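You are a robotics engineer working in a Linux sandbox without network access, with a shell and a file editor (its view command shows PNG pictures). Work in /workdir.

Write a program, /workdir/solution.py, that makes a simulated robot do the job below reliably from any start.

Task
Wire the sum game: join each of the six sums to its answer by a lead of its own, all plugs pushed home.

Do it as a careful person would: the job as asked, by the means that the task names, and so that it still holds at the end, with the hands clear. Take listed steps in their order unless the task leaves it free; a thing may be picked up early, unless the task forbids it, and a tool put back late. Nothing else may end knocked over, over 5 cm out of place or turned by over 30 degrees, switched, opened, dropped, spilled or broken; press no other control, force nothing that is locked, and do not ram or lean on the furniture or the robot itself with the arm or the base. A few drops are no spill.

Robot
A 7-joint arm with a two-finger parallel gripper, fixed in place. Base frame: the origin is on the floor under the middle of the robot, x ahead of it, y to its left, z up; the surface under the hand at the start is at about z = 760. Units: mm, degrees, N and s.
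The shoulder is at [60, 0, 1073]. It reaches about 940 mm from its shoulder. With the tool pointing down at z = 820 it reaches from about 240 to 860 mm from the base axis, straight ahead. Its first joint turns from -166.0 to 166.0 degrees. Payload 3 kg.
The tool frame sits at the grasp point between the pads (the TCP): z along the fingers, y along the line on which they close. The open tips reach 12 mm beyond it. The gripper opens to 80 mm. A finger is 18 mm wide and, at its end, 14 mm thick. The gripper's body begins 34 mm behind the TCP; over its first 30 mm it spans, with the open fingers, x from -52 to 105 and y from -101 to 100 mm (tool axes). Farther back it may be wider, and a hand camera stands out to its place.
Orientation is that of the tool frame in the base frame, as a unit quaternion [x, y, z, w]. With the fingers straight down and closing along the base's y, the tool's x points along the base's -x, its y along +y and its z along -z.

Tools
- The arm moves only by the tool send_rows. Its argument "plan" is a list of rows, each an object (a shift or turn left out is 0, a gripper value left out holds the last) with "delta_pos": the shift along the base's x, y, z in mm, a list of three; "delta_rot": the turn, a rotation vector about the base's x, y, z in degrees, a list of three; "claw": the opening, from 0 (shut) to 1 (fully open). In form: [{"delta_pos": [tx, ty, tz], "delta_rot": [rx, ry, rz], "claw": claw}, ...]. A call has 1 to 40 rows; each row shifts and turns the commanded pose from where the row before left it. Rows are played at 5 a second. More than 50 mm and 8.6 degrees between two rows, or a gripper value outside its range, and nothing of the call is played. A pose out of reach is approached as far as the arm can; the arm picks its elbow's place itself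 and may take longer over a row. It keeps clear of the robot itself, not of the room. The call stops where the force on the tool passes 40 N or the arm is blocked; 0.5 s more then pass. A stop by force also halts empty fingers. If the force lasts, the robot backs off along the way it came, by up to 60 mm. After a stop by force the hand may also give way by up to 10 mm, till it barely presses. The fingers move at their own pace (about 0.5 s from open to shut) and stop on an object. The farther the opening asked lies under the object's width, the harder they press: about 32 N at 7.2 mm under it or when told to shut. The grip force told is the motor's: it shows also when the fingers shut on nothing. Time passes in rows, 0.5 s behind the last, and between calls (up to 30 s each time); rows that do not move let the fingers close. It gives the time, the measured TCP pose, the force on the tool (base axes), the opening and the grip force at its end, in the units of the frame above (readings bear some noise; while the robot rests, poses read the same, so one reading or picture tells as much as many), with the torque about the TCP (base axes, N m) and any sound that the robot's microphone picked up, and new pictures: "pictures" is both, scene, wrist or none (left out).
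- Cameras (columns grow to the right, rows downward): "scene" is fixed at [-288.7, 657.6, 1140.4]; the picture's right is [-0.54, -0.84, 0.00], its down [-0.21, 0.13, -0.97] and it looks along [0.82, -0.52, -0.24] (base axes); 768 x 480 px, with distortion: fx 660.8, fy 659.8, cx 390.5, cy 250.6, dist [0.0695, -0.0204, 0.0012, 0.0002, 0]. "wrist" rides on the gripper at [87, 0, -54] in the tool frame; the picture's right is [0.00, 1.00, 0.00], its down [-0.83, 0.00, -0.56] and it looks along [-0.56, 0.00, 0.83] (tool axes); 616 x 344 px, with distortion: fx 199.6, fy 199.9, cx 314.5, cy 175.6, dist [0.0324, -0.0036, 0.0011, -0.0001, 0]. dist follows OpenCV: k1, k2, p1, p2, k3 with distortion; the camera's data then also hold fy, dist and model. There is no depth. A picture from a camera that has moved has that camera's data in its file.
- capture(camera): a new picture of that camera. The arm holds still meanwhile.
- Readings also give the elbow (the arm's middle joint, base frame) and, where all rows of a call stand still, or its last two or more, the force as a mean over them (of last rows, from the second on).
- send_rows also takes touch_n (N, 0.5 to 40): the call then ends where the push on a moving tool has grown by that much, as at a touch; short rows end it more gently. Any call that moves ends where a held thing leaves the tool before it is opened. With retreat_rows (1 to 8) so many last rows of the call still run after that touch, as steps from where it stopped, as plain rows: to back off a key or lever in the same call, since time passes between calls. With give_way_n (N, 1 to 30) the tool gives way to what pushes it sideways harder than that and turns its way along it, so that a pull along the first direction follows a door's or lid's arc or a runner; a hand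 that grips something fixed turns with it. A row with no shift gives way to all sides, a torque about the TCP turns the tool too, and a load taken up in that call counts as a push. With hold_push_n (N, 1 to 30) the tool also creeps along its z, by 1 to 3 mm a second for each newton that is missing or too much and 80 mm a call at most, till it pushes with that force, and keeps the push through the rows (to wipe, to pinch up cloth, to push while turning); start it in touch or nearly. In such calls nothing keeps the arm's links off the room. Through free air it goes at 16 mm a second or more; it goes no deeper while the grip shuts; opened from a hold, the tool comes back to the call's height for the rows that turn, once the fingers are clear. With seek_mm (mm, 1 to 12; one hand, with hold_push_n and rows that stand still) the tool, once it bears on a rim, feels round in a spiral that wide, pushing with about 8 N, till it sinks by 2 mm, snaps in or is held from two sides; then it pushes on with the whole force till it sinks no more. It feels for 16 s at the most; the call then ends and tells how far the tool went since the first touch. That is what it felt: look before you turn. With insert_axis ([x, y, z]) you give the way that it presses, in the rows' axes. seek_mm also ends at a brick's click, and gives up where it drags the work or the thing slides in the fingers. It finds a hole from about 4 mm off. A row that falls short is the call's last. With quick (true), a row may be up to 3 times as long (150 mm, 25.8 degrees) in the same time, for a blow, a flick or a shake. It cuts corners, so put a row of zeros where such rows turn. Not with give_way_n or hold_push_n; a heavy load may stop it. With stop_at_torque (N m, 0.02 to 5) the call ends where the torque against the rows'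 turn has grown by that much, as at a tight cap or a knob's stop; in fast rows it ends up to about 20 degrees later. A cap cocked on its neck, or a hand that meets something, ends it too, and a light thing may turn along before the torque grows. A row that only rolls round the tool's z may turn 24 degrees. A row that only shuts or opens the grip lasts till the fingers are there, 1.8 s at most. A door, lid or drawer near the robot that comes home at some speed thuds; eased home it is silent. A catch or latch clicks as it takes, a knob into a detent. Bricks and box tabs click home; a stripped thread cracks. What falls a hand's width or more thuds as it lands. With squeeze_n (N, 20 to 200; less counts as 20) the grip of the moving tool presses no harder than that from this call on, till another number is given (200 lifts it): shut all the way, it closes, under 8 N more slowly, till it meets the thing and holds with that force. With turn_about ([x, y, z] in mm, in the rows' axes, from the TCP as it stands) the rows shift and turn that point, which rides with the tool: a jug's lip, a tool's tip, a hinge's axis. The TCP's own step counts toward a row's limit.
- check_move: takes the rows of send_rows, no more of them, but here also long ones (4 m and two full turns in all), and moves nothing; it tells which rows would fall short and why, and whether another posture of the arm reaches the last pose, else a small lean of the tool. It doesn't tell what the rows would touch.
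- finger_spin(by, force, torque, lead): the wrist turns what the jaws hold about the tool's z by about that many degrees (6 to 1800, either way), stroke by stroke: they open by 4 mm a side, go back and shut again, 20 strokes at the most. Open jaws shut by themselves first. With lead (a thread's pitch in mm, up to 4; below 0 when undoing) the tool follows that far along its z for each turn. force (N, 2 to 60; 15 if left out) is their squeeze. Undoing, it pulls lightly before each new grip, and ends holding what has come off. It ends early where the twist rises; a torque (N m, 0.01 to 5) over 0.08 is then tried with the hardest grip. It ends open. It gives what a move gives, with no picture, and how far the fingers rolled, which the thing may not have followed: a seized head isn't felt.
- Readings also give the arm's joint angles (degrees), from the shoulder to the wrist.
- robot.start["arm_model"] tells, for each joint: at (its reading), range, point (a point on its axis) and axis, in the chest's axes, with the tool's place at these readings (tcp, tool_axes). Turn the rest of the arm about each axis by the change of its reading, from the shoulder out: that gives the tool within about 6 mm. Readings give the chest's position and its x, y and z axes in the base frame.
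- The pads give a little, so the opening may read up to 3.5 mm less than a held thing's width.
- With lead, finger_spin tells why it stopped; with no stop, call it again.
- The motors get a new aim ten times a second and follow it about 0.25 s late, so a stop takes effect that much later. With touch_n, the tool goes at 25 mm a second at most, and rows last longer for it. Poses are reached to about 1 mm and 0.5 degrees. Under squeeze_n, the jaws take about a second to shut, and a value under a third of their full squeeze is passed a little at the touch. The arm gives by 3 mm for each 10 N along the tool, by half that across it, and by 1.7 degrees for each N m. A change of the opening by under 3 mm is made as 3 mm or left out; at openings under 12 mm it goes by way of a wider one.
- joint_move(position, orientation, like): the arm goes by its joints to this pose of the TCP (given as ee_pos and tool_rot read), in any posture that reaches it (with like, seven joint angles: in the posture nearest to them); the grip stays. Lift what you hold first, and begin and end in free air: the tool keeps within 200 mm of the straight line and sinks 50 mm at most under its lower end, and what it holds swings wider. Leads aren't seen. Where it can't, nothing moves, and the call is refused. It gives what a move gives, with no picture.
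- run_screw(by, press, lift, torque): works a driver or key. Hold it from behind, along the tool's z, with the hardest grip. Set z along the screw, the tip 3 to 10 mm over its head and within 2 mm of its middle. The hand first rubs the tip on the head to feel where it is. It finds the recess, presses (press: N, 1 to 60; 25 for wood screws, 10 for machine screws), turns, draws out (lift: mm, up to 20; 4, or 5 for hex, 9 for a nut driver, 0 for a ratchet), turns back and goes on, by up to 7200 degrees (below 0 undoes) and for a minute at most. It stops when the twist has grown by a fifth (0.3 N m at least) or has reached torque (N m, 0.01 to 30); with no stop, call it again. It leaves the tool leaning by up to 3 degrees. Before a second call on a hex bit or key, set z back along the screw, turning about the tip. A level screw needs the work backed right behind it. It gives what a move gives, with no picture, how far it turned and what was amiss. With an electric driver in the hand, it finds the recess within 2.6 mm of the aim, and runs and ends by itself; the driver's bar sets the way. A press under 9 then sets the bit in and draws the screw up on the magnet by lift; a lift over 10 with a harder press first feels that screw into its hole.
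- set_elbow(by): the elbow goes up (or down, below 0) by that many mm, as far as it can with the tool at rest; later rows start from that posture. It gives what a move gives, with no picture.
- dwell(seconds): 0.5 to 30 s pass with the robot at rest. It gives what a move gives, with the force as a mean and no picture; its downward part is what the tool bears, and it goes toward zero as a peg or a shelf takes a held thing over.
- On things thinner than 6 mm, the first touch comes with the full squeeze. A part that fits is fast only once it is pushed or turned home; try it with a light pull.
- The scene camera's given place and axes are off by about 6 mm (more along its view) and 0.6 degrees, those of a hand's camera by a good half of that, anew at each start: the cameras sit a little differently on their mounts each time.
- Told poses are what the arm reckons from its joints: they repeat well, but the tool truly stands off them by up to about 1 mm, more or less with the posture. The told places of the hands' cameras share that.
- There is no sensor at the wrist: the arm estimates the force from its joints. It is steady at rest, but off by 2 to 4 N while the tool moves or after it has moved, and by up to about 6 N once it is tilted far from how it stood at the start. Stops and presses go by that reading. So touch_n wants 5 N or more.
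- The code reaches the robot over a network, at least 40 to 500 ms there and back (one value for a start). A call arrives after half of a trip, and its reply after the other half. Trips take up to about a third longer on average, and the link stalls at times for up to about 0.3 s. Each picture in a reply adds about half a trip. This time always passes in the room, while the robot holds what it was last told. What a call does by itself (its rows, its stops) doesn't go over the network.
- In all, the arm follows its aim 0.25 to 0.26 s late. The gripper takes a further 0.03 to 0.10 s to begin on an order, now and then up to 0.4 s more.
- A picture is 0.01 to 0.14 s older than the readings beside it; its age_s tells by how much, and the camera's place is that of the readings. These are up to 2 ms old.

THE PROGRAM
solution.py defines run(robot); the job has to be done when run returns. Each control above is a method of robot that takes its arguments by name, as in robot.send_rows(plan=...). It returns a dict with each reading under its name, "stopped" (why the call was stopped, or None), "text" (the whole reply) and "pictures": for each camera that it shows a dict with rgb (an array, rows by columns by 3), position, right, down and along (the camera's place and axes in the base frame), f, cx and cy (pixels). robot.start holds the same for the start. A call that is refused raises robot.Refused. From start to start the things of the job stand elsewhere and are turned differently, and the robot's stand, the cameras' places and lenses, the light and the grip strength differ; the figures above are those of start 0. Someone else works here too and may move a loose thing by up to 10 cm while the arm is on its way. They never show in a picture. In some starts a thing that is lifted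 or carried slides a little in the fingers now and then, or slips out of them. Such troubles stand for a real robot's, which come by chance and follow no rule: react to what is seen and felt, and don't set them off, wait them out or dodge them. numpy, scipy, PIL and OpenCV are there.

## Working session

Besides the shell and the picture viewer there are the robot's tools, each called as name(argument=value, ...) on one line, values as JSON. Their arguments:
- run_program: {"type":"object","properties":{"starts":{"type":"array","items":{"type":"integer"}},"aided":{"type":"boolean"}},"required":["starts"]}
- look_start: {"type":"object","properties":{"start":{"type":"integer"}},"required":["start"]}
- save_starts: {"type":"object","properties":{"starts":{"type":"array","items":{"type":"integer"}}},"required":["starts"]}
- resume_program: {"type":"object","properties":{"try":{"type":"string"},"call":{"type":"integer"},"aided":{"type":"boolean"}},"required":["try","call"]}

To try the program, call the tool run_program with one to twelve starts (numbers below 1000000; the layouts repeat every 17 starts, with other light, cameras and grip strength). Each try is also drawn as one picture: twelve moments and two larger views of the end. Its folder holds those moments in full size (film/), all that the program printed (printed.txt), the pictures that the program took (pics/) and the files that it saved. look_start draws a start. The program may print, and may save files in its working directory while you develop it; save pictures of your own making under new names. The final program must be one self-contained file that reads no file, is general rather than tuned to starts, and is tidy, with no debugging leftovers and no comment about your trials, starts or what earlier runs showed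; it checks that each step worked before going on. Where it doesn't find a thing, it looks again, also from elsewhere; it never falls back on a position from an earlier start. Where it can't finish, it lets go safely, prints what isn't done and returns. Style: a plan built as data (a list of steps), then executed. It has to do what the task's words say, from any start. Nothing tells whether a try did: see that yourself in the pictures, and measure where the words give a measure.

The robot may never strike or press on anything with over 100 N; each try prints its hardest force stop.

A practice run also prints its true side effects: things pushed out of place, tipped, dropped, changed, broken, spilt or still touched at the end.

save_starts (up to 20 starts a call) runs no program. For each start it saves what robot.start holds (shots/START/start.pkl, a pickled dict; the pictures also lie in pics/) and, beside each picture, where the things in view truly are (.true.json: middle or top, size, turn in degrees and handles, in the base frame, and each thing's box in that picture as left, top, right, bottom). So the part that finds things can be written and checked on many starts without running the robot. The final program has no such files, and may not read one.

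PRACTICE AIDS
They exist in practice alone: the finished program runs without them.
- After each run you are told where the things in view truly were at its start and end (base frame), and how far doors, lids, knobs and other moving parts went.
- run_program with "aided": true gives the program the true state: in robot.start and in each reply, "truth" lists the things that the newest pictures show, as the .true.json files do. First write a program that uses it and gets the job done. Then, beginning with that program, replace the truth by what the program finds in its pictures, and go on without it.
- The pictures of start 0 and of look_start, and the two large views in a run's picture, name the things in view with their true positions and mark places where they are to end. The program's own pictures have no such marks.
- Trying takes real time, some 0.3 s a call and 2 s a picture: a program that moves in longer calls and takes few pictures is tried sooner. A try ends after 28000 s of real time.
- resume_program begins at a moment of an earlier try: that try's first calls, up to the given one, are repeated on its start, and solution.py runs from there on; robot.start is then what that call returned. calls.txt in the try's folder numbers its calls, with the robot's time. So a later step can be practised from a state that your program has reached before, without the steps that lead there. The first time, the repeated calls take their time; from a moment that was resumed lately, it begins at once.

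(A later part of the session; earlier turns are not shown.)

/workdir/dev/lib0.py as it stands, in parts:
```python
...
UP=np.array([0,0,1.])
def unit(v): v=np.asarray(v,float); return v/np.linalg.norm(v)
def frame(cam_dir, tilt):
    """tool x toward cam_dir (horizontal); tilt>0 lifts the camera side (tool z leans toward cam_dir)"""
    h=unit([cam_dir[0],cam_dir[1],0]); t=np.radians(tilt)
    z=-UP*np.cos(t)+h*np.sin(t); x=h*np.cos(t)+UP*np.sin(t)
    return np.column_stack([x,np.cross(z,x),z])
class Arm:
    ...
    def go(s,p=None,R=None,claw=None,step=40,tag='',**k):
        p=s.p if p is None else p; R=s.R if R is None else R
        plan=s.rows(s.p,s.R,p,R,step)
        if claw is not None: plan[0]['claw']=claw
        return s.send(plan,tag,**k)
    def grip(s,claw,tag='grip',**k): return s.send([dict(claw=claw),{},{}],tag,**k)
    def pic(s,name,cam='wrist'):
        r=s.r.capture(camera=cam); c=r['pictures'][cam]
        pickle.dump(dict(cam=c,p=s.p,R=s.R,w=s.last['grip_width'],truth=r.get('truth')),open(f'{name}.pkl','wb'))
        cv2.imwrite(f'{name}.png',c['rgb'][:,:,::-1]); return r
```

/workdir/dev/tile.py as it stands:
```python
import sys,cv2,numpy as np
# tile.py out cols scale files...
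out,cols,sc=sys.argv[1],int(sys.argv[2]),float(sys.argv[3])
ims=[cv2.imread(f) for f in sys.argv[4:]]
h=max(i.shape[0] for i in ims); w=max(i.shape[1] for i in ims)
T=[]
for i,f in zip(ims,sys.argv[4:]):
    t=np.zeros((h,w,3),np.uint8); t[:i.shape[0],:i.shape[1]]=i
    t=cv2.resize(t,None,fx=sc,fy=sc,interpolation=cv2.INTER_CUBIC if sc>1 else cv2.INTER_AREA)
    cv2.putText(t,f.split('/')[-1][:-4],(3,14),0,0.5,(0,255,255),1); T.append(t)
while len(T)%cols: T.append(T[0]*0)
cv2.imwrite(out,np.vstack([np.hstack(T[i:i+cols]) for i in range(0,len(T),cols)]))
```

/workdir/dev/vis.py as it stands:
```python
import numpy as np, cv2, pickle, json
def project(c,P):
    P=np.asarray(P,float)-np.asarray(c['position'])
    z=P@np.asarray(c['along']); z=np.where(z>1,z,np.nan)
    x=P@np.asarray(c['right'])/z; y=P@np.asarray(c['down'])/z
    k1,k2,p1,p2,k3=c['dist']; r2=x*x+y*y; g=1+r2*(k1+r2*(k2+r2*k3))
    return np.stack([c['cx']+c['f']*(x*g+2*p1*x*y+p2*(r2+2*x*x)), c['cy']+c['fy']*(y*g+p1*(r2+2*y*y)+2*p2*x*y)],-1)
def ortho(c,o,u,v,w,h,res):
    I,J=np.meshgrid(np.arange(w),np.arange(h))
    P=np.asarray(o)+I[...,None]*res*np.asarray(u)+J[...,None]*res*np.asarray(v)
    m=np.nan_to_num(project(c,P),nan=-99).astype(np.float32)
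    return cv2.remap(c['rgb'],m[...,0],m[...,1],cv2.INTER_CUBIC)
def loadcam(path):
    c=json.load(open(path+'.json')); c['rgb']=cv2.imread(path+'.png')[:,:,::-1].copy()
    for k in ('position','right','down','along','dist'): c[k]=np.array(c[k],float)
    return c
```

View /workdir/v/a.png

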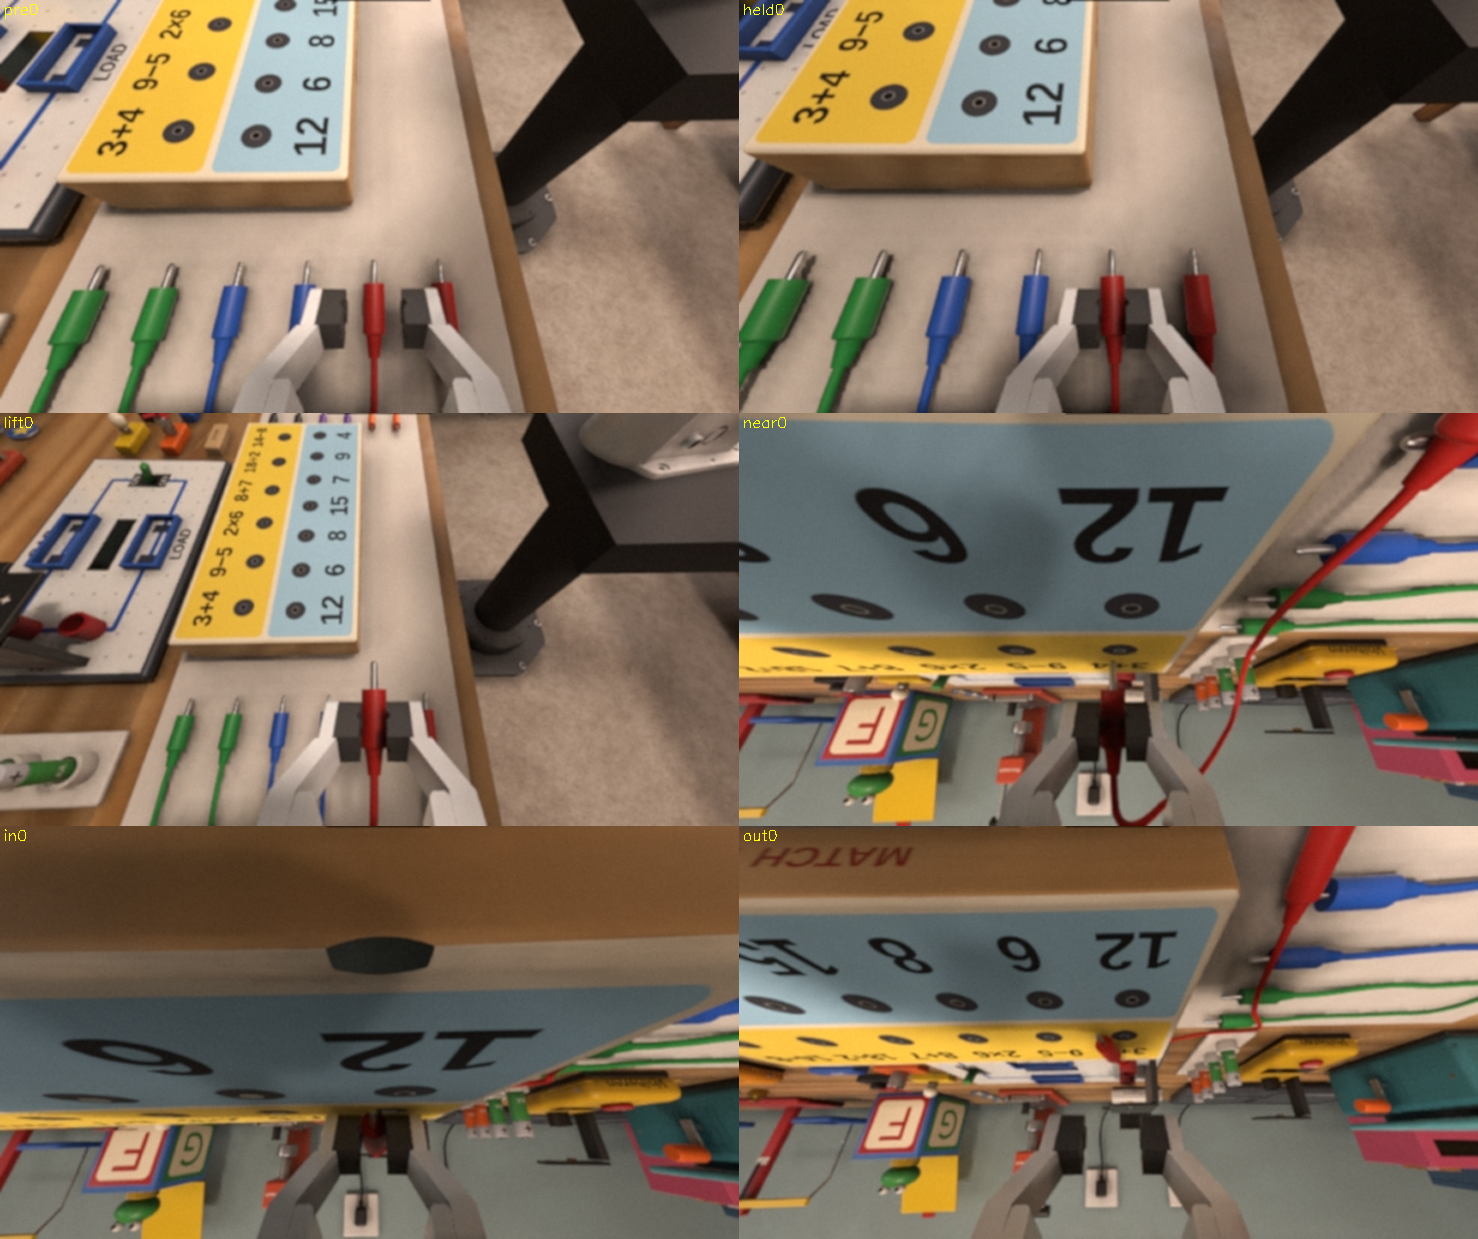

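View /workdir/v/b.png

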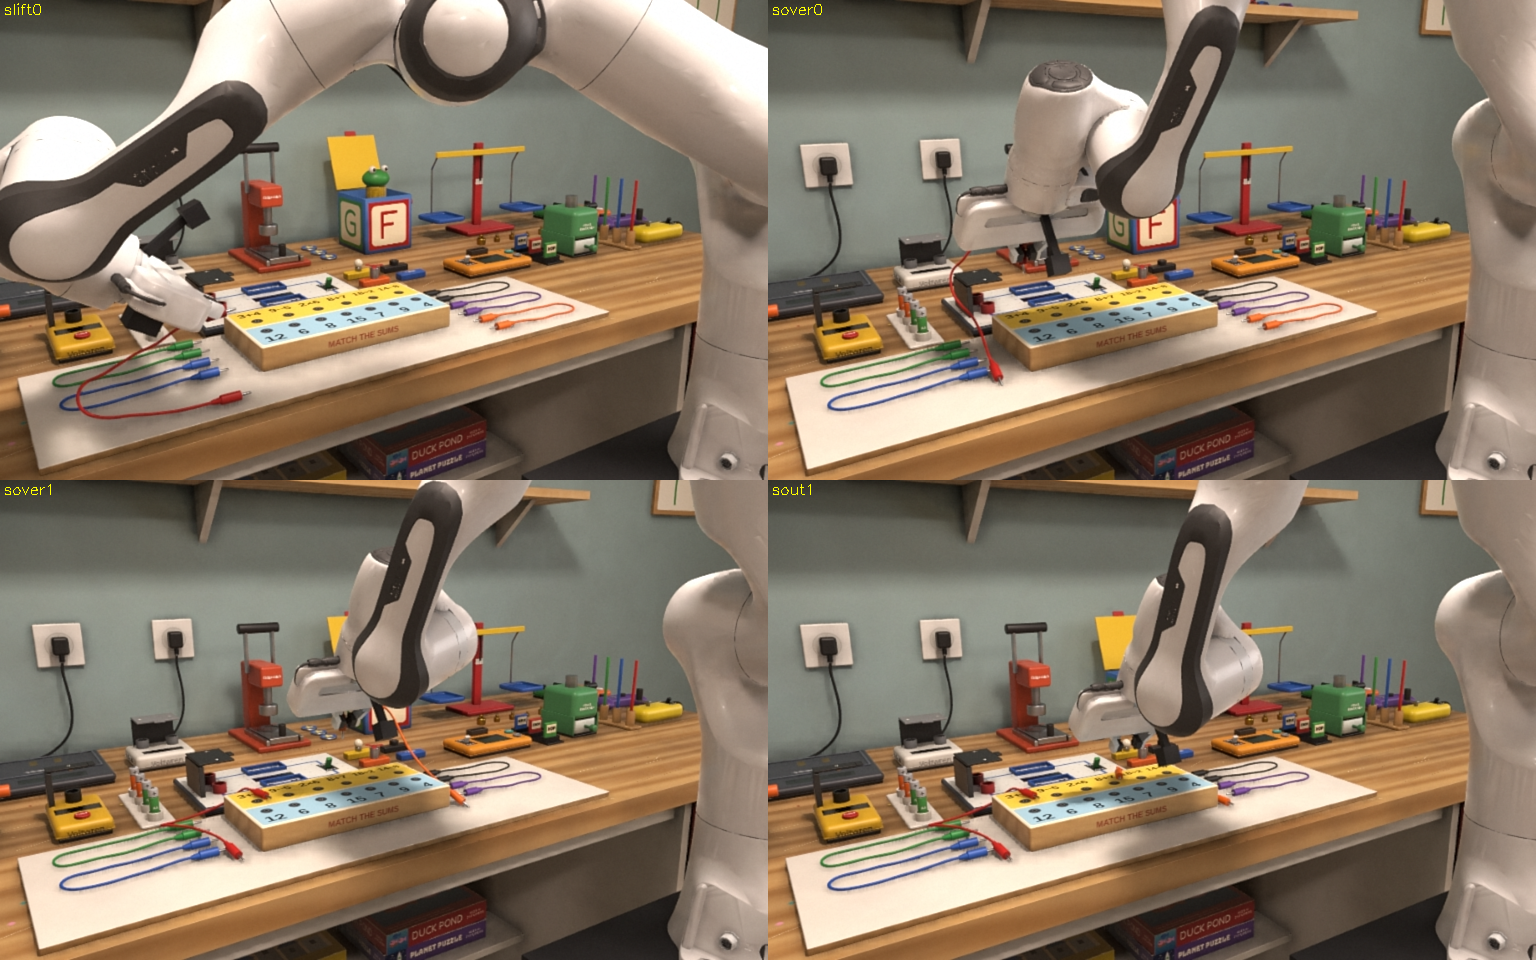

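```bash
cd /workdir; cat > dev/cal0.py <<'EOF'
import sys; sys.path.insert(0,'dev')
from vis import *
from scipy.optimize import least_squares
from scipy.spatial.transform import Rotation as Rot
np.set_printoptions(precision=2,suppress=True,linewidth=150)
def discs(c):
    im=ortho(c,[660,390,805],[0,-1,0],[-1,0,0],1400,680,0.25)
    g=cv2.GaussianBlur(im,(0,0),2).astype(float).max(2)
    bg=cv2.morphologyEx(g,cv2.MORPH_CLOSE,np.ones((101,101)))
    m=((g<0.65*bg)).astype(np.uint8)
    cs,_=cv2.findContours(m,cv2.RETR_EXTERNAL,cv2.CHAIN_APPROX_NONE)
    L=[]
    for k in cs:
        if len(k)>100:
            (x,y),(a,b),_=cv2.fitEllipse(k)
            if 58<a and b<72 and cv2.contourArea(k)>0.95*np.pi*a*b/4: L.append((660-y/4,390-x/4,805))
    return np.array(L)
S0=np.array([[543.5,212+41.14*i] for i in range(-3,4)]+[[587,212+48*(i+.5)] for i in range(-3,3)])
obs=[];cams=[]
for f in [f'runs/002_start0/p{i}' for i in (1,2,3,4)]+[f'runs/003_start0/c{i}' for i in range(5)]+['runs/003_start0/pre0','runs/003_start0/lift0']:
    d=pickle.load(open(f+'.pkl','rb')); c=d['cam']; D=discs(c); cams.append(c)
    print(f,len(D), d['R'].T@(c['position']-d['p']))
    for P in D:
        k=np.argmin(np.linalg.norm(S0-P[:2],axis=1))
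        if np.linalg.norm(S0[k]-P[:2])<10: obs.append((len(cams)-1,k,project(c,P)))
def fix(c,x):
    A=np.column_stack([c['right'],c['down'],c['along']]); B=A@Rot.from_rotvec(np.radians(x[3:6])).as_matrix()
    return dict(c,position=c['position']+A@x[:3],right=B[:,0],down=B[:,1],along=B[:,2],f=c['f']*(1+x[6]/100),fy=c['fy']*(1+x[6]/100))
def res(x):
    S=np.column_stack([x[8:].reshape(-1,2),np.full(13,x[7])]); C=[fix(c,x) for c in cams]
    return np.concatenate([project(C[i],S[k])-u for i,k,u in obs]+[x[:3]/30,x[3:6]/3,x[6:7]*FW])
for FW in (100,0.01):
    r=least_squares(res,np.r_[np.zeros(7),805,S0.ravel()],loss='soft_l1',f_scale=.3)
    print(r.x[:8],np.sqrt(np.mean(r.fun**2))); print(r.x[8:].reshape(-1,2).T)
e=r.fun[:2*len(obs)].reshape(-1,2)
for i in range(len(cams)):
    m=[j for j,o in enumerate(obs) if o[0]==i]
    if m: print(i,e[m].mean(0),e[m].std(0))
EOF
python3 dev/cal0.py; python3 -c "
import cv2,numpy as np
a=cv2.imread('shots/2/pics/000_wrist.png')[220:300,180:450]; b=cv2.imread('shots/9/pics/000_wrist.png')[220:300,180:450]; c=cv2.imread('runs/003_start0/pre0.png')[220:300,180:450]
g=np.vstack([a,b,c]); g=(255*(g/255.)**0.55).astype(np.uint8)
s=cv2.imread('runs/003_start0/slift0.png')[170:370,60:330]
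cv2.imwrite('v/a.png',cv2.resize(np.vstack([g,s]),None,fx=4,fy=3,interpolation=cv2.INTER_CUBIC))"
```

```text
runs/002_start0/p1 13 [ 86.62  -1.26 -52.45]
runs/002_start0/p2 13 [ 86.54  -1.09 -53.24]
runs/002_start0/p3 12 [ 86.27  -1.4  -53.65]
runs/002_start0/p4 11 [ 86.58  -1.49 -53.11]
runs/003_start0/c0 13 [ 86.48  -1.54 -53.28]
runs/003_start0/c1 12 [ 86.68  -1.52 -53.19]
runs/003_start0/c2 12 [ 86.37  -1.1  -53.39]
runs/003_start0/c3 13 [ 86.1   -1.11 -53.2 ]
runs/003_start0/c4 13 [ 86.67  -1.58 -53.2 ]
runs/003_start0/pre0 7 [ 86.03  -1.07 -53.3 ]
runs/003_start0/lift0 13 [ 86.54  -1.23 -53.45]
[  3.19  -3.87  -2.81  -0.3    0.01   0.42   0.   804.65] 0.2574740581789568
[[540.31 540.11 539.88 539.72 539.55 539.36 539.16 584.1  583.93 583.71 583.49 583.27 583.09]
 [ 89.81 131.52 173.41 215.26 257.1  299.11 341.21  93.14 142.02 190.95 239.92 288.9  337.88]]
[  3.19  -3.82  -3.    -0.28   0.     0.42   0.15 804.65] 0.2557688064926197
[[540.31 540.12 539.88 539.73 539.56 539.35 539.15 584.1  583.92 583.7  583.48 583.27 583.08]
 [ 89.83 131.52 173.4  215.25 257.09 299.1  341.19  93.17 142.04 190.95 239.9  288.87 337.83]]
0 [-0.15 -0.  ] [0.21 0.06]
1 [-0.04 -0.01] [0.09 0.04]
2 [ 0.11 -0.15] [0.09 0.05]
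3 [0.25 0.05] [0.25 0.06]
4 [ 0.25 -0.17] [0.11 0.06]
5 [ 0.66 -0.01] [0.11 0.24]
6 [-0.07  0.17] [0.06 0.12]
7 [-0.39 -0.06] [0.15 0.06]
8 [-0.23  0.14] [0.27 0.15]
10 [-0.03  0.17] [0.09 0.23]
```

View /workdir/v/a.png

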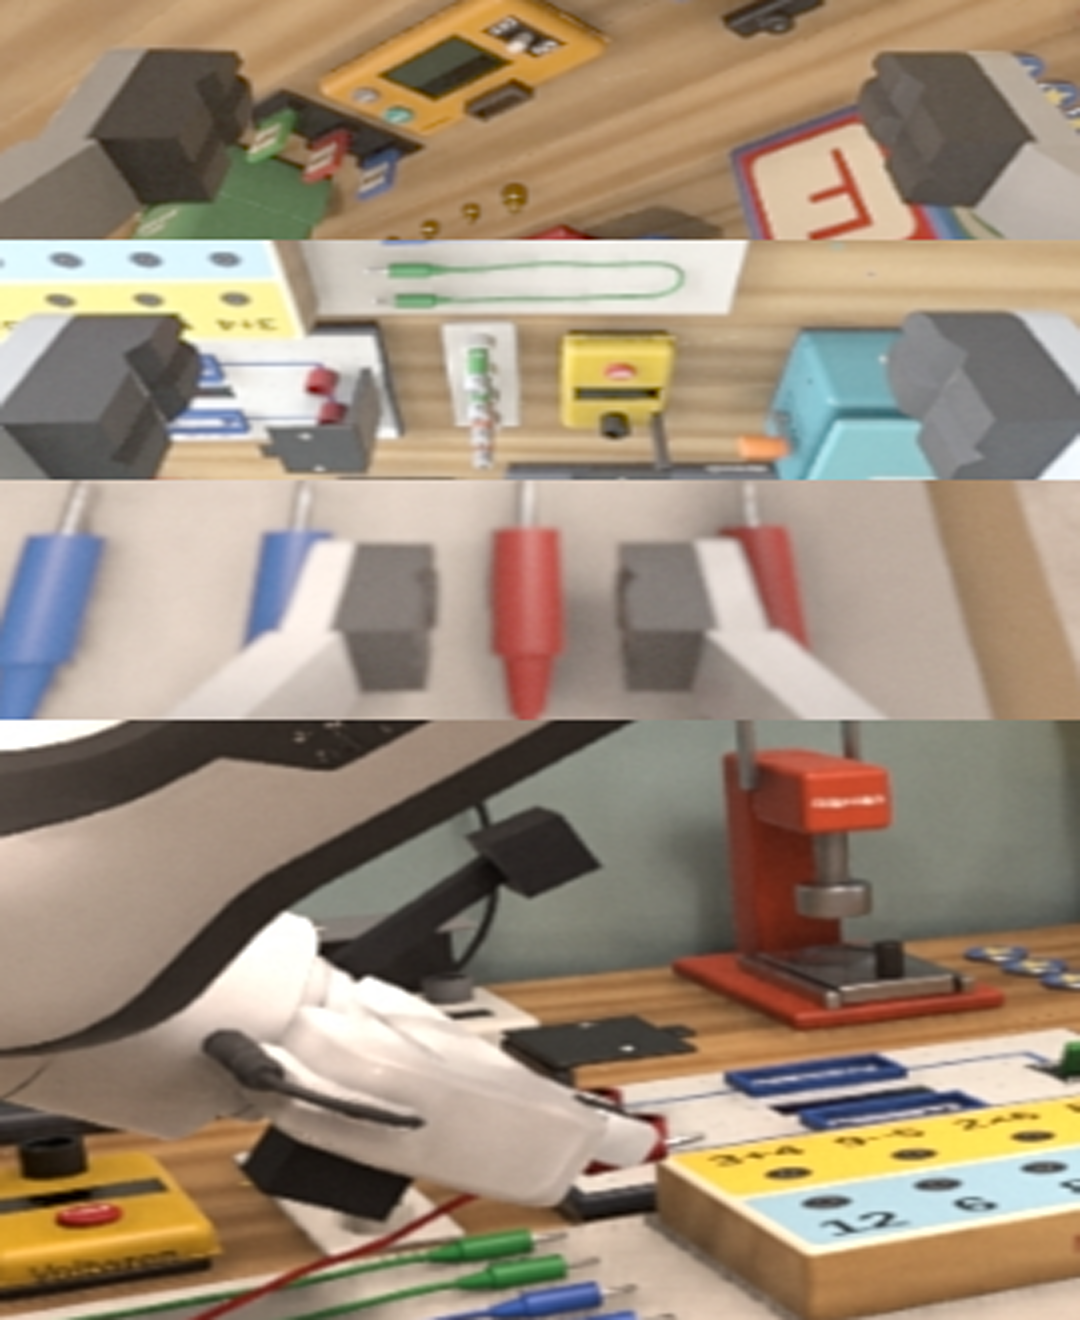

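```bash
cd /workdir; cat >> dev/cal0.py <<'EOF'
c=fix(cams[1],r.x); im=ortho(c,[660,390,804.65],[0,-1,0],[-1,0,0],1400,720,0.25).astype(float)
for nm,prof,o in (('y',im[150:300].mean(0),390),('y',im[450:600].mean(0),390),('x',im[:,280:320].mean(1),660)):
    g=np.linalg.norm(np.gradient(prof,axis=0),axis=1)
    print(nm,[(o-i/4,round(g[i],1)) for i in range(1,len(g)-1) if g[i]>2 and g[i]>=g[i-1] and g[i]>g[i+1] and (i<160 or i>len(g)-160)])
EOF
python3 dev/cal0.py | tail -3
cat > dev/e3.py <<'EOF'
def plugstate(a,col,name=None):
    r=a.pic(name) if name else a.r.capture(camera='wrist')
    T=[t for t in r['truth'] if t['name']==col+' plug']
    if not T: print('   none'); return
    t=min(T,key=lambda t:np.linalg.norm(a.p-t['centre']))
    print('   plug',t['centre'],'tilt',t.get('tilt'),'in tool',a.R.T@(np.array(t['centre'])-a.p), [ (u['centre'],u.get('tilt')) for u in T if u is not t])
def pick(a,front,pdir,th,back,k):
    pdir=unit(pdir); R=frame(pdir,th); t=np.radians(th)
    g=np.array(front)-pdir*back; g[2]=769.3+12*np.cos(t)+9*np.sin(t)+0.6
    a.go(g+UP*110,R,claw=0.3); a.go(g+UP*15); a.pic(f'pre{k}')
    a.go(g,R,step=3,tag='down'); a.grip(0); return g,R
def run(robot):
    a=Arm(robot)
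    g,R=pick(a,[473,419.5,775],[0,-1,0],47,15,0); plugstate(a,'red','held0')
    a.go(g+UP*45,R,step=15); plugstate(a,'red','lift0')
    R=frame([0,-1],0)
    a.go([520,405,840],R,step=15); a.go([520,398,819.5],R,step=10); plugstate(a,'red','w0')
    for y in (390,385,380,376,373,371,369,368):
        a.go([520,y,819.5],R,step=2); plugstate(a,'red',f'w{y}')
    a.go([520,380,819.5],R,step=3); plugstate(a,'red','w1'); a.pic('s1','scene')
    a.go([520,380,850],R,step=10)
    a.go([562,330,850],R,step=15); plugstate(a,'red','w2'); a.pic('s2','scene')
    a.go([562,330,830],R,step=1,touch_n=6,tag='touch'); plugstate(a,'red','w3')
    a.go([562,330,845],R,step=5); plugstate(a,'red','w4')
    a.go([500,400,845],R,step=15); a.go([470,400,810],R,step=15); a.grip(0.4); a.go([470,400,900])
    # rear push
    g,R=pick(a,[475,9.5,775],[0,1,0],0,12.5,1); plugstate(a,'orange','held1')
    a.go(g+UP*45,R,step=15); plugstate(a,'orange','lift1')
    R=frame([-1,0],0)
    a.go([477,90,830],R,step=15); plugstate(a,'orange','r0')
    for z in (816,812,808,804,801,798,796):
        a.go([477,90,z],R,step=2); plugstate(a,'orange',f'r{z}')
    a.pic('s3','scene')
    a.go([465,90,798],R,step=3); a.go([465,90,850],R,step=10);plugstate(a,'orange','r1'); a.pic('s4','scene')
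EOF
cat dev/lib0.py dev/e3.py > solution.py
```

```text
y [(389.0, np.float64(4.5)), (388.5, np.float64(4.8)), (368.75, np.float64(7.9)), (365.5, np.float64(8.8)), (354.0, np.float64(3.1)), (79.75, np.float64(2.2)), (77.0, np.float64(2.1)), (74.75, np.float64(3.6)), (65.5, np.float64(5.1)), (62.5, np.float64(3.3)), (43.5, np.float64(2.8))]
y [(389.0, np.float64(3.8)), (388.25, np.float64(3.4)), (368.0, np.float64(6.9)), (365.25, np.float64(6.9)), (354.0, np.float64(2.0)), (65.25, np.float64(5.0)), (62.5, np.float64(9.6))]
x [(659.25, np.float64(4.6)), (658.5, np.float64(4.8)), (656.5, np.float64(7.1)), (655.75, np.float64(5.6)), (654.75, np.float64(2.8)), (641.0, np.float64(4.7)), (639.0, np.float64(3.3)), (638.25, np.float64(3.5)), (636.25, np.float64(13.8)), (635.5, np.float64(21.2)), (634.5, np.float64(18.5)), (631.5, np.float64(9.0)), (630.75, np.float64(8.1)), (629.75, np.float64(4.1)), (491.0, np.float64(7.7)), (490.25, np.float64(6.5)), (487.75, np.float64(9.7))]
```

run_program(starts=[0], aided=true)

```text
start 0: the program ran to its end; ended at 70 s after 71 calls; force stops 0; side effects: qz orange lead b is still touched; picture: runs/004_start0/film.png
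truly, at the start (base frame, mm): red lead middle [454.0, 529.0, 772.0]; red plug middle [435.0, 430.0, 775.0], turned 105.0 degrees; red plug middle [473.0, 430.0, 775.0], turned 171.0 degrees; blue lead middle [529.0, 530.0, 772.0]; blue plug middle [511.0, 430.0, 775.0], turned 158.0 degrees; blue plug middle [549.0, 431.0, 775.0], turned 82.0 degrees; green lead middle [606.0, 530.0, 772.0]; green plug middle [587.0, 431.0, 775.0], turned 16.0 degrees; green plug middle [625.0, 431.0, 775.0], turned 168.0 degrees; orange lead middle [457.0, -100.0, 772.0]; orange plug middle [438.0, -1.0, 775.0], turned 146.0 degrees; orange plug middle [475.0, -1.0, 775.0], turned 13.0 degrees; purple lead middle [533.0, -100.0, 772.0]; purple plug middle [514.0, -1.0, 775.0], turned 147.0 degrees; purple plug middle [551.0, 0.0, 775.0], turned 13.0 degrees; black lead middle [609.0, -99.0, 772.0]
truly, at the end (base frame, mm): red lead middle [479.0, 505.0, 773.0]; red plug middle [429.0, 416.0, 775.0], turned 157.0 degrees; red plug middle [468.0, 405.0, 775.0], turned -178.0 degrees; blue lead middle [529.0, 530.0, 772.0]; blue plug middle [511.0, 430.0, 775.0], turned 151.0 degrees; blue plug middle [549.0, 431.0, 775.0], turned 82.0 degrees; green lead middle [606.0, 530.0, 772.0]; green plug middle [587.0, 431.0, 775.0], turned 16.0 degrees; green plug middle [625.0, 431.0, 775.0], turned 168.0 degrees; orange lead middle [537.0, 54.0, 819.0]; orange plug middle [433.0, 14.0, 775.0], turned 103.0 degrees; orange plug middle [462.0, 89.0, 845.0], turned 12.0 degrees; purple lead middle [533.0, -97.0, 772.0]; purple plug middle [515.0, 5.0, 775.0], turned 177.0 degrees; purple plug middle [552.0, 0.0, 775.0], turned 22.0 degrees; black lead middle [609.0, -99.0, 772.0]
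[476.0, -1.0, 775.0] tilt 90 in tool [2.01 0.84 7.29] [([438.0, -1.0, 775.0], 90)]
 t 52.4 p [474.3, -3.2, 826.9] F [-1.8, -0.3, -0.9] T [-0.12, -0.19, 0.0] w 10.6 32.0 q [-2.8, 8.5, 2.2, 153.6, -0.7, 17.5, 90.5]   
   plug [475.0, -1.0, 820.0] tilt 90 in tool [2.19 0.64 6.91] [([436.0, -1.0, 775.0], 90)]
 t 55.6 p [477.0, 90.8, 830.2] F [-2.1, -1.7, 0.6] T [-0.02, -0.19, 0.13] w 10.6 32.1 q [-6.4, 9.8, 17.0, 151.1, -9.2, 19.6, 19.0]   
   plug [475.0, 90.0, 823.0] tilt 90 in tool [ 2.03 -0.77  7.2 ] [([433.0, 10.0, 775.0], 89)]
 t 58.0 p [477.1, 90.3, 816.2] F [-0.8, -0.6, 0.6] T [-0.06, 0.01, 0.03] w 10.6 32.0 q [-5.9, 12.5, 16.0, 150.5, -10.7, 17.9, 20.0]   
   plug [475.0, 90.0, 809.0] tilt 90 in tool [ 2.07 -0.32  7.21] [([433.0, 10.0, 775.0], 89)]
 t 59.4 p [477.0, 90.2, 815.7] F [-1.3, 0.4, 9.9] T [-0.09, -0.01, 0.1] w 10.6 32.0 q [-8.3, 12.7, 17.8, 150.8, -13.3, 17.1, 21.3]   
   plug [475.0, 90.0, 809.0] tilt 90 in tool [ 2.06 -0.2   6.68] [([433.0, 10.0, 775.0], 89)]
 t 61.0 p [477.0, 89.7, 809.3] F [-7.0, -1.2, 13.9] T [0.02, -0.32, 0.17] w 10.6 31.7 q [-7.4, 13.9, 16.7, 150.4, -14.6, 16.6, 22.8]   
   plug [475.0, 89.0, 803.0] tilt 72 in tool [ 2.03 -0.69  6.29] [([433.0, 10.0, 775.0], 88)]
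 t 62.4 p [477.6, 89.7, 804.9] F [-6.6, -0.7, 15.9] T [-0.1, -0.33, 0.16] w 11.2 32.2 q [-7.2, 14.8, 16.3, 150.0, -14.9, 16.1, 23.0]   
   plug [475.0, 89.0, 799.0] tilt 60 in tool [ 2.61 -0.71  5.89] [([433.0, 10.0, 775.0], 90)]
 t 63.6 p [476.1, 89.8, 799.2] F [-7.4, 0.3, 9.7] T [-0.09, -0.29, 0.12] w 11.2 32.2 q [-6.7, 15.8, 15.7, 149.9, -15.7, 15.6, 23.6]   
   plug [474.0, 89.0, 793.0] tilt 51 in tool [ 2.07 -0.8   6.21] [([433.0, 9.0, 775.0], 90)]
 t 64.6 p [476.3, 90.0, 797.0] F [-7.3, -1.0, 9.2] T [-0.06, -0.29, 0.08] w 11.2 32.0 q [-6.5, 16.2, 15.4, 149.8, -16.0, 15.4, 23.9]   
   plug [474.0, 90.0, 792.0] tilt 48 in tool [ 2.28 -0.    5.01] [([433.0, 9.0, 775.0], 90)]
 t 65.6 p [476.6, 90.1, 796.2] F [-7.2, 0.3, 9.5] T [-0.12, -0.2, 0.02] w 11.2 31.9 q [-6.1, 16.4, 14.9, 149.8, -16.5, 14.8, 24.3]   
   plug [474.0, 90.0, 791.0] tilt 46 in tool [ 2.61 -0.11  5.19] [([433.0, 10.0, 775.0], 89)]
 t 67.3 p [466.7, 90.5, 794.2] F [1.0, 0.6, -0.6] T [-0.06, 0.09, 0.04] w 11.2 32.3 q [-6.1, 15.8, 15.1, 151.4, -16.5, 14.2, 24.1]   
 t 69.2 p [464.2, 89.1, 849.8] F [-1.5, 0.9, -2.0] T [-0.16, -0.15, 0.07] w 11.2 31.5 q [-10.4, 4.6, 22.0, 153.6, -4.4, 22.4, 15.6]   
   plug [462.0, 89.0, 845.0] tilt 46 in tool [ 2.17 -0.1   4.81] [([433.0, 14.0, 775.0], 90)]
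```

```bash
cd /workdir/runs/004_start0; cut -c1-200 printed.txt | sed 's/ q \[.*\]//' ; python3 /workdir/dev/tile.py /workdir/v/a.png 2 1.2 held0.png w0.png w380.png w368.png w2.png w3.png r0.png r1.png
```

```text
 t 3.2 p [474.1, 434.3, 894.3] F [-1.5, 1.6, -1.1] T [-0.16, -0.1, 0.27] w 23.4 0.2   
 t 4.5 p [472.6, 434.5, 800.0] F [-2.8, 2.5, -2.0] T [-0.29, -0.22, 0.4] w 23.4 0.0   
down t 6.5 p [472.8, 435.1, 784.4] F [-2.3, 2.7, -0.8] T [-0.38, -0.12, 0.37] w 23.4 0.0   
grip t 7.9 p [472.2, 434.6, 784.4] F [-2.6, 3.0, 0.2] T [-0.39, -0.12, 0.42] w 10.9 32.0   
   plug [473.0, 430.0, 775.0] tilt 90 in tool [-3.75 -0.75  9.78] [([435.0, 430.0, 775.0], 90)]
 t 9.5 p [473.1, 434.3, 828.9] F [-1.2, 2.5, -2.8] T [-0.26, 0.07, 0.2] w 10.9 32.3   
   plug [474.0, 430.0, 820.0] tilt 90 in tool [-3.58 -0.93  9.21] [([434.0, 430.0, 775.0], 90)]
 t 11.5 p [519.9, 405.3, 840.5] F [-1.9, -0.7, -0.8] T [-0.13, -0.21, -0.08] w 10.9 31.9   
 t 12.7 p [519.8, 397.8, 819.8] F [0.0, -0.4, 0.6] T [-0.06, -0.02, 0.01] w 10.9 31.8   
   plug [521.0, 402.0, 810.0] tilt 43 in tool [-4.18 -1.21  9.81] [([433.0, 426.0, 775.0], 90)]
 t 14.5 p [521.3, 389.9, 818.9] F [-1.4, 0.9, -0.9] T [-0.25, -0.16, 0.03] w 10.9 32.2   
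   plug [522.0, 393.0, 809.0] tilt 43 in tool [-3.1  -0.68  9.9 ] [([433.0, 426.0, 775.0], 90)]
 t 15.9 p [519.6, 385.8, 819.9] F [-1.2, 1.7, -1.2] T [-0.27, -0.09, -0.06] w 10.9 31.7   
   plug [520.0, 389.0, 809.0] tilt 44 in tool [-3.22 -0.47 10.89] [([434.0, 425.0, 775.0], 90)]
 t 17.3 p [519.3, 381.3, 820.3] F [-2.0, 5.3, -0.7] T [-0.04, -0.13, -0.03] w 10.9 32.1   
   plug [520.0, 385.0, 811.0] tilt 43 in tool [-3.69 -0.65  9.31] [([434.0, 425.0, 775.0], 90)]
 t 18.9 p [519.7, 375.7, 819.1] F [-1.8, 6.3, -0.2] T [-0.16, -0.04, -0.1] w 10.9 31.7   
   plug [521.0, 379.0, 809.0] tilt 43 in tool [-3.24 -1.34 10.11] [([434.0, 425.0, 775.0], 90)]
 t 20.1 p [520.0, 373.5, 819.2] F [-0.4, 5.9, -1.8] T [-0.13, 0.07, -0.05] w 10.9 32.5   
   plug [521.0, 377.0, 810.0] tilt 43 in tool [-3.46 -1.02  9.21] [([434.0, 424.0, 775.0], 90)]
 t 21.3 p [520.3, 370.5, 819.5] F [-2.0, 7.1, -1.1] T [-0.24, -0.13, 0.01] w 10.9 32.4   
   plug [521.0, 374.0, 810.0] tilt 43 in tool [-3.53 -0.68  9.49] [([434.0, 424.0, 775.0], 90)]
 t 22.3 p [519.8, 368.6, 819.8] F [-2.2, 6.9, -1.6] T [-0.19, -0.2, 0.0] w 10.9 31.5   
   plug [521.0, 372.0, 810.0] tilt 43 in tool [-3.39 -1.22  9.8 ] [([434.0, 424.0, 775.0], 90)]
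 t 23.3 p [520.6, 368.8, 819.3] F [-2.5, 7.9, -1.6] T [-0.26, -0.12, -0.08] w 10.9 32.0   
   plug [521.0, 372.0, 810.0] tilt 43 in tool [-3.27 -0.35  9.28] [([434.0, 424.0, 775.0], 90)]
 t 24.9 p [520.4, 378.3, 819.7] F [-1.0, -0.7, -2.1] T [-0.06, -0.14, 0.02] w 10.9 32.1   
   plug [521.0, 382.0, 810.0] tilt 43 in tool [-3.73 -0.65  9.69] [([434.0, 424.0, 775.0], 90)]
 t 26.6 p [519.5, 379.5, 849.6] F [-1.1, -2.2, -0.3] T [0.02, -0.13, -0.04] w 10.9 31.9   
 t 28.3 p [562.6, 330.2, 850.0] F [-0.8, 1.3, -2.1] T [-0.29, -0.12, -0.03] w 10.9 31.9   
   plug [563.0, 334.0, 840.0] tilt 43 in tool [-3.8  -0.34 10.  ] [([435.0, 419.0, 775.0], 90)]
touch t 33.3 p [562.2, 330.0, 832.9] F [-0.5, -0.2, 1.1] T [-0.13, -0.07, 0.01] w 10.9 31.6 STOP stopped in row 20: the force on the tool changed by as 
   plug [563.0, 333.0, 823.0] tilt 43 in tool [-3.01 -0.81  9.89] [([435.0, 418.0, 775.0], 89)]
 t 34.9 p [562.1, 329.6, 845.1] F [-1.2, 0.4, -3.0] T [-0.23, -0.33, -0.03] w 10.9 32.2   
   plug [563.0, 333.0, 835.0] tilt 43 in tool [-3.41 -0.91 10.09] [([435.0, 419.0, 775.0], 90)]
 t 37.1 p [499.5, 400.5, 844.7] F [-0.3, -0.6, -0.7] T [-0.05, -0.11, -0.06] w 10.9 32.0   
 t 38.5 p [469.7, 401.1, 810.0] F [-0.1, -1.2, -0.1] T [0.06, -0.09, 0.0] w 10.9 31.5   
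grip t 39.9 p [469.9, 400.0, 810.0] F [-0.3, 0.8, -0.3] T [-0.17, -0.13, 0.03] w 32.0 0.0   
 t 41.1 p [470.0, 400.1, 900.1] F [-0.5, -0.4, -1.2] T [-0.02, -0.09, 0.03] w 32.0 0.0   
 t 46.4 p [473.5, -2.5, 891.0] F [0.5, 0.9, -1.3] T [-0.18, 0.09, 0.01] w 23.8 0.0   
 t 47.6 p [475.9, -2.8, 796.5] F [-1.4, 0.1, 0.5] T [-0.18, -0.14, 0.01] w 23.8 0.0   
down t 49.4 p [475.2, -2.9, 782.2] F [-1.6, -0.9, -0.8] T [0.01, -0.09, -0.02] w 23.8 0.0   
grip t 50.8 p [475.2, -3.0, 782.3] F [-1.0, 0.5, -0.8] T [-0.21, -0.1, -0.03] w 10.6 31.7   
   plug [476.0, -1.0, 775.0] tilt 90 in tool [2.01 0.84 7.29] [([438.0, -1.0, 775.0], 90)]
 t 52.4 p [474.3, -3.2, 826.9] F [-1.8, -0.3, -0.9] T [-0.12, -0.19, 0.0] w 10.6 32.0   
   plug [475.0, -1.0, 820.0] tilt 90 in tool [2.19 0.64 6.91] [([436.0, -1.0, 775.0], 90)]
 t 55.6 p [477.0, 90.8, 830.2] F [-2.1, -1.7, 0.6] T [-0.02, -0.19, 0.13] w 10.6 32.1   
   plug [475.0, 90.0, 823.0] tilt 90 in tool [ 2.03 -0.77  7.2 ] [([433.0, 10.0, 775.0], 89)]
 t 58.0 p [477.1, 90.3, 816.2] F [-0.8, -0.6, 0.6] T [-0.06, 0.01, 0.03] w 10.6 32.0   
   plug [475.0, 90.0, 809.0] tilt 90 in tool [ 2.07 -0.32  7.21] [([433.0, 10.0, 775.0], 89)]
 t 59.4 p [477.0, 90.2, 815.7] F [-1.3, 0.4, 9.9] T [-0.09, -0.01, 0.1] w 10.6 32.0   
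   plug [475.0, 90.0, 809.0] tilt 90 in tool [ 2.06 -0.2   6.68] [([433.0, 10.0, 775.0], 89)]
 t 61.0 p [477.0, 89.7, 809.3] F [-7.0, -1.2, 13.9] T [0.02, -0.32, 0.17] w 10.6 31.7   
   plug [475.0, 89.0, 803.0] tilt 72 in tool [ 2.03 -0.69  6.29] [([433.0, 10.0, 775.0], 88)]
 t 62.4 p [477.6, 89.7, 804.9] F [-6.6, -0.7, 15.9] T [-0.1, -0.33, 0.16] w 11.2 32.2   
   plug [475.0, 89.0, 799.0] tilt 60 in tool [ 2.61 -0.71  5.89] [([433.0, 10.0, 775.0], 90)]
 t 63.6 p [476.1, 89.8, 799.2] F [-7.4, 0.3, 9.7] T [-0.09, -0.29, 0.12] w 11.2 32.2   
   plug [474.0, 89.0, 793.0] tilt 51 in tool [ 2.07 -0.8   6.21] [([433.0, 9.0, 775.0], 90)]
 t 64.6 p [476.3, 90.0, 797.0] F [-7.3, -1.0, 9.2] T [-0.06, -0.29, 0.08] w 11.2 32.0   
   plug [474.0, 90.0, 792.0] tilt 48 in tool [ 2.28 -0.    5.01] [([433.0, 9.0, 775.0], 90)]
 t 65.6 p [476.6, 90.1, 796.2] F [-7.2, 0.3, 9.5] T [-0.12, -0.2, 0.02] w 11.2 31.9   
   plug [474.0, 90.0, 791.0] tilt 46 in tool [ 2.61 -0.11  5.19] [([433.0, 10.0, 775.0], 89)]
 t 67.3 p [466.7, 90.5, 794.2] F [1.0, 0.6, -0.6] T [-0.06, 0.09, 0.04] w 11.2 32.3   
 t 69.2 p [464.2, 89.1, 849.8] F [-1.5, 0.9, -2.0] T [-0.16, -0.15, 0.07] w 11.2 31.5   
   plug [462.0, 89.0, 845.0] tilt 46 in tool [ 2.17 -0.1   4.81] [([433.0, 14.0, 775.0], 90)]
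```

View /workdir/v/a.png

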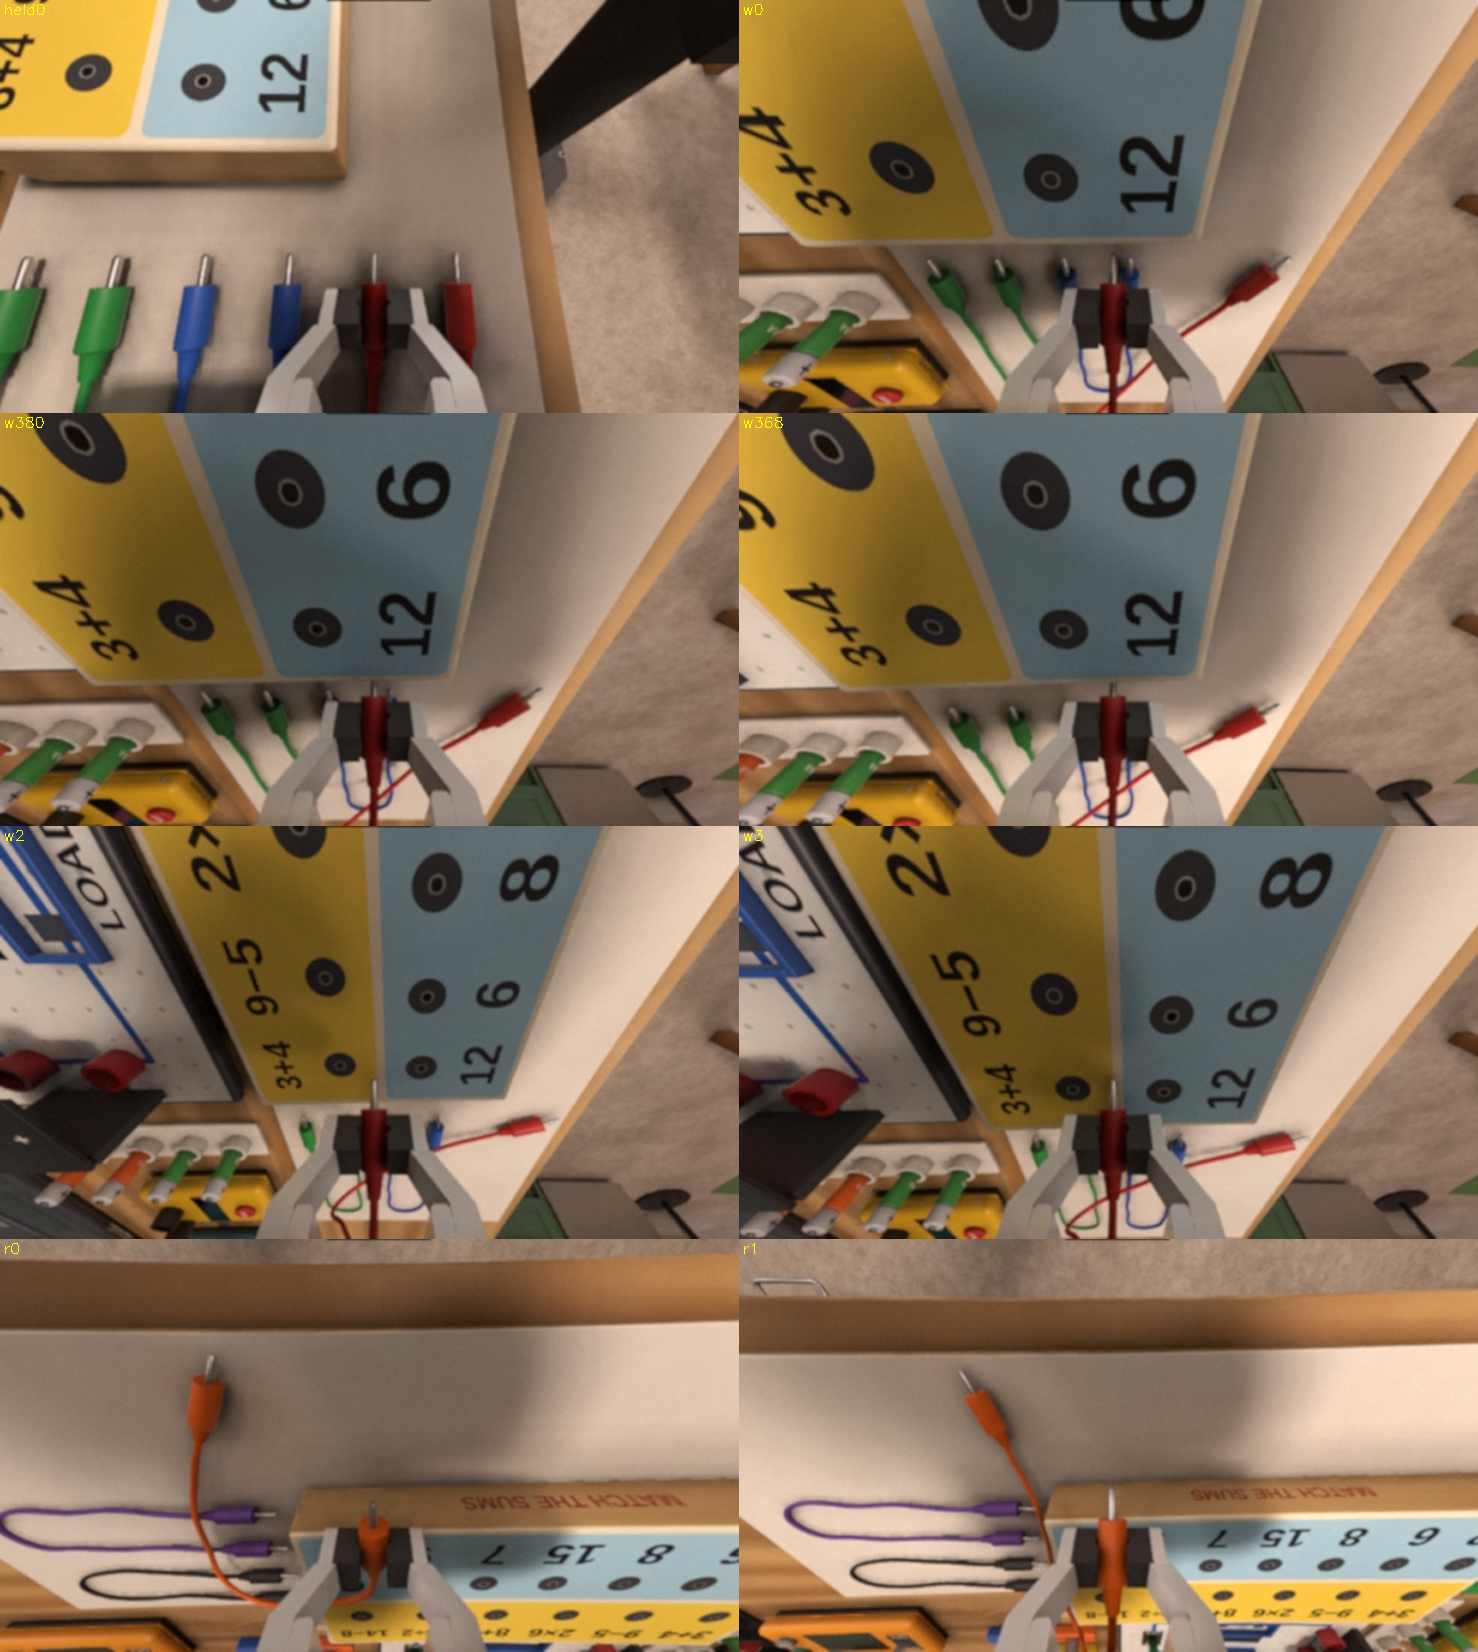

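```bash
cd /workdir; cat dev/vis.py >> dev/lib0.py; cat >> dev/lib0.py <<'EOF'
CAL=[3.19,-3.87,-2.81,-0.3,0.01,0.42]
def fix(c,x=CAL):
    A=np.column_stack([c['right'],c['down'],c['along']]); B=A@Rot.from_rotvec(np.radians(x[3:6])).as_matrix()
    return dict(c,position=c['position']+A@x[:3],right=B[:,0],down=B[:,1],along=B[:,2])
def discs(c):
    im=ortho(c,[660,390,804.7],[0,-1,0],[-1,0,0],700,340,0.5)
    g=cv2.GaussianBlur(im,(0,0),1).astype(float).max(2)
    bg=cv2.morphologyEx(g,cv2.MORPH_CLOSE,np.ones((51,51)))
    m=((g<0.65*bg)).astype(np.uint8)
    cs,_=cv2.findContours(m,cv2.RETR_EXTERNAL,cv2.CHAIN_APPROX_NONE)
    L=[]
    for k in cs:
        if len(k)>50:
            (x,y),(a,b),_=cv2.fitEllipse(k)
            if 28<a and b<36 and cv2.contourArea(k)>0.93*np.pi*a*b/4: L.append((660-y/2,390-x/2))
    return np.array(sorted(L,key=lambda t:-t[1]))
def plugstate(a,col,name=None):
    r=a.pic(name) if name else a.r.capture(camera='wrist')
    T=[t for t in r['truth'] if t['name']==col+' plug']
    D=discs(fix(r['pictures']['wrist']))
    if not T: print('   none'); return
    t=min(T,key=lambda t:np.linalg.norm(a.p-t['centre']))
    print('   plug',t['centre'],'tilt',t.get('tilt'),'in tool',a.R.T@(np.array(t['centre'])-a.p), 'disc',D[:2].ravel())
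def pick(a,front,pdir,th,back,k,**kw):
    pdir=unit(pdir); R=frame(pdir,th); t=np.radians(th)
    g=np.array(front)-pdir*back; g[2]=769.3+12*np.cos(t)+9*np.sin(t)+0.6
    a.go(g+UP*110,R,claw=0.3); a.go(g+UP*15); a.pic(f'pre{k}')
    a.go(g,R,step=3,tag='down'); a.grip(0,**kw); return g,R
EOF
cat > dev/e4.py <<'EOF'
def run(robot):
    a=Arm(robot)
    g,R=pick(a,[473,419.5,775],[0,-1,0],47,17,0,squeeze_n=20); plugstate(a,'red','held0')
    a.go(g+UP*45,R,step=15); plugstate(a,'red','lift0')
    R=frame([0,-1],0)
    a.go([562,400,840],R,step=15); a.go([562,388,823],R,step=10); plugstate(a,'red','w0')
    for y,z in ((383,823),(380,825.5),(377,828),(374,830),(371,831.5),(368,832.5),(365.5,833)):
        a.go([562,y,z],R,step=1.5); plugstate(a,'red',f'w{int(y)}')
    a.go([562,375,833],R,step=3,squeeze_n=200); plugstate(a,'red','w1'); a.pic('s1','scene')
    a.go([562,375,850],R,step=10)
    a.go([562,330,850],R,step=15); plugstate(a,'red','w2'); a.pic('s2','scene')
    a.go([562,330,830],R,step=1,touch_n=6,tag='touch'); plugstate(a,'red','w3')
    a.go([562,330,845],R,step=5); plugstate(a,'red','w4')
EOF
cat dev/lib0.py dev/e4.py > solution.py
```

```text
(no output)
```

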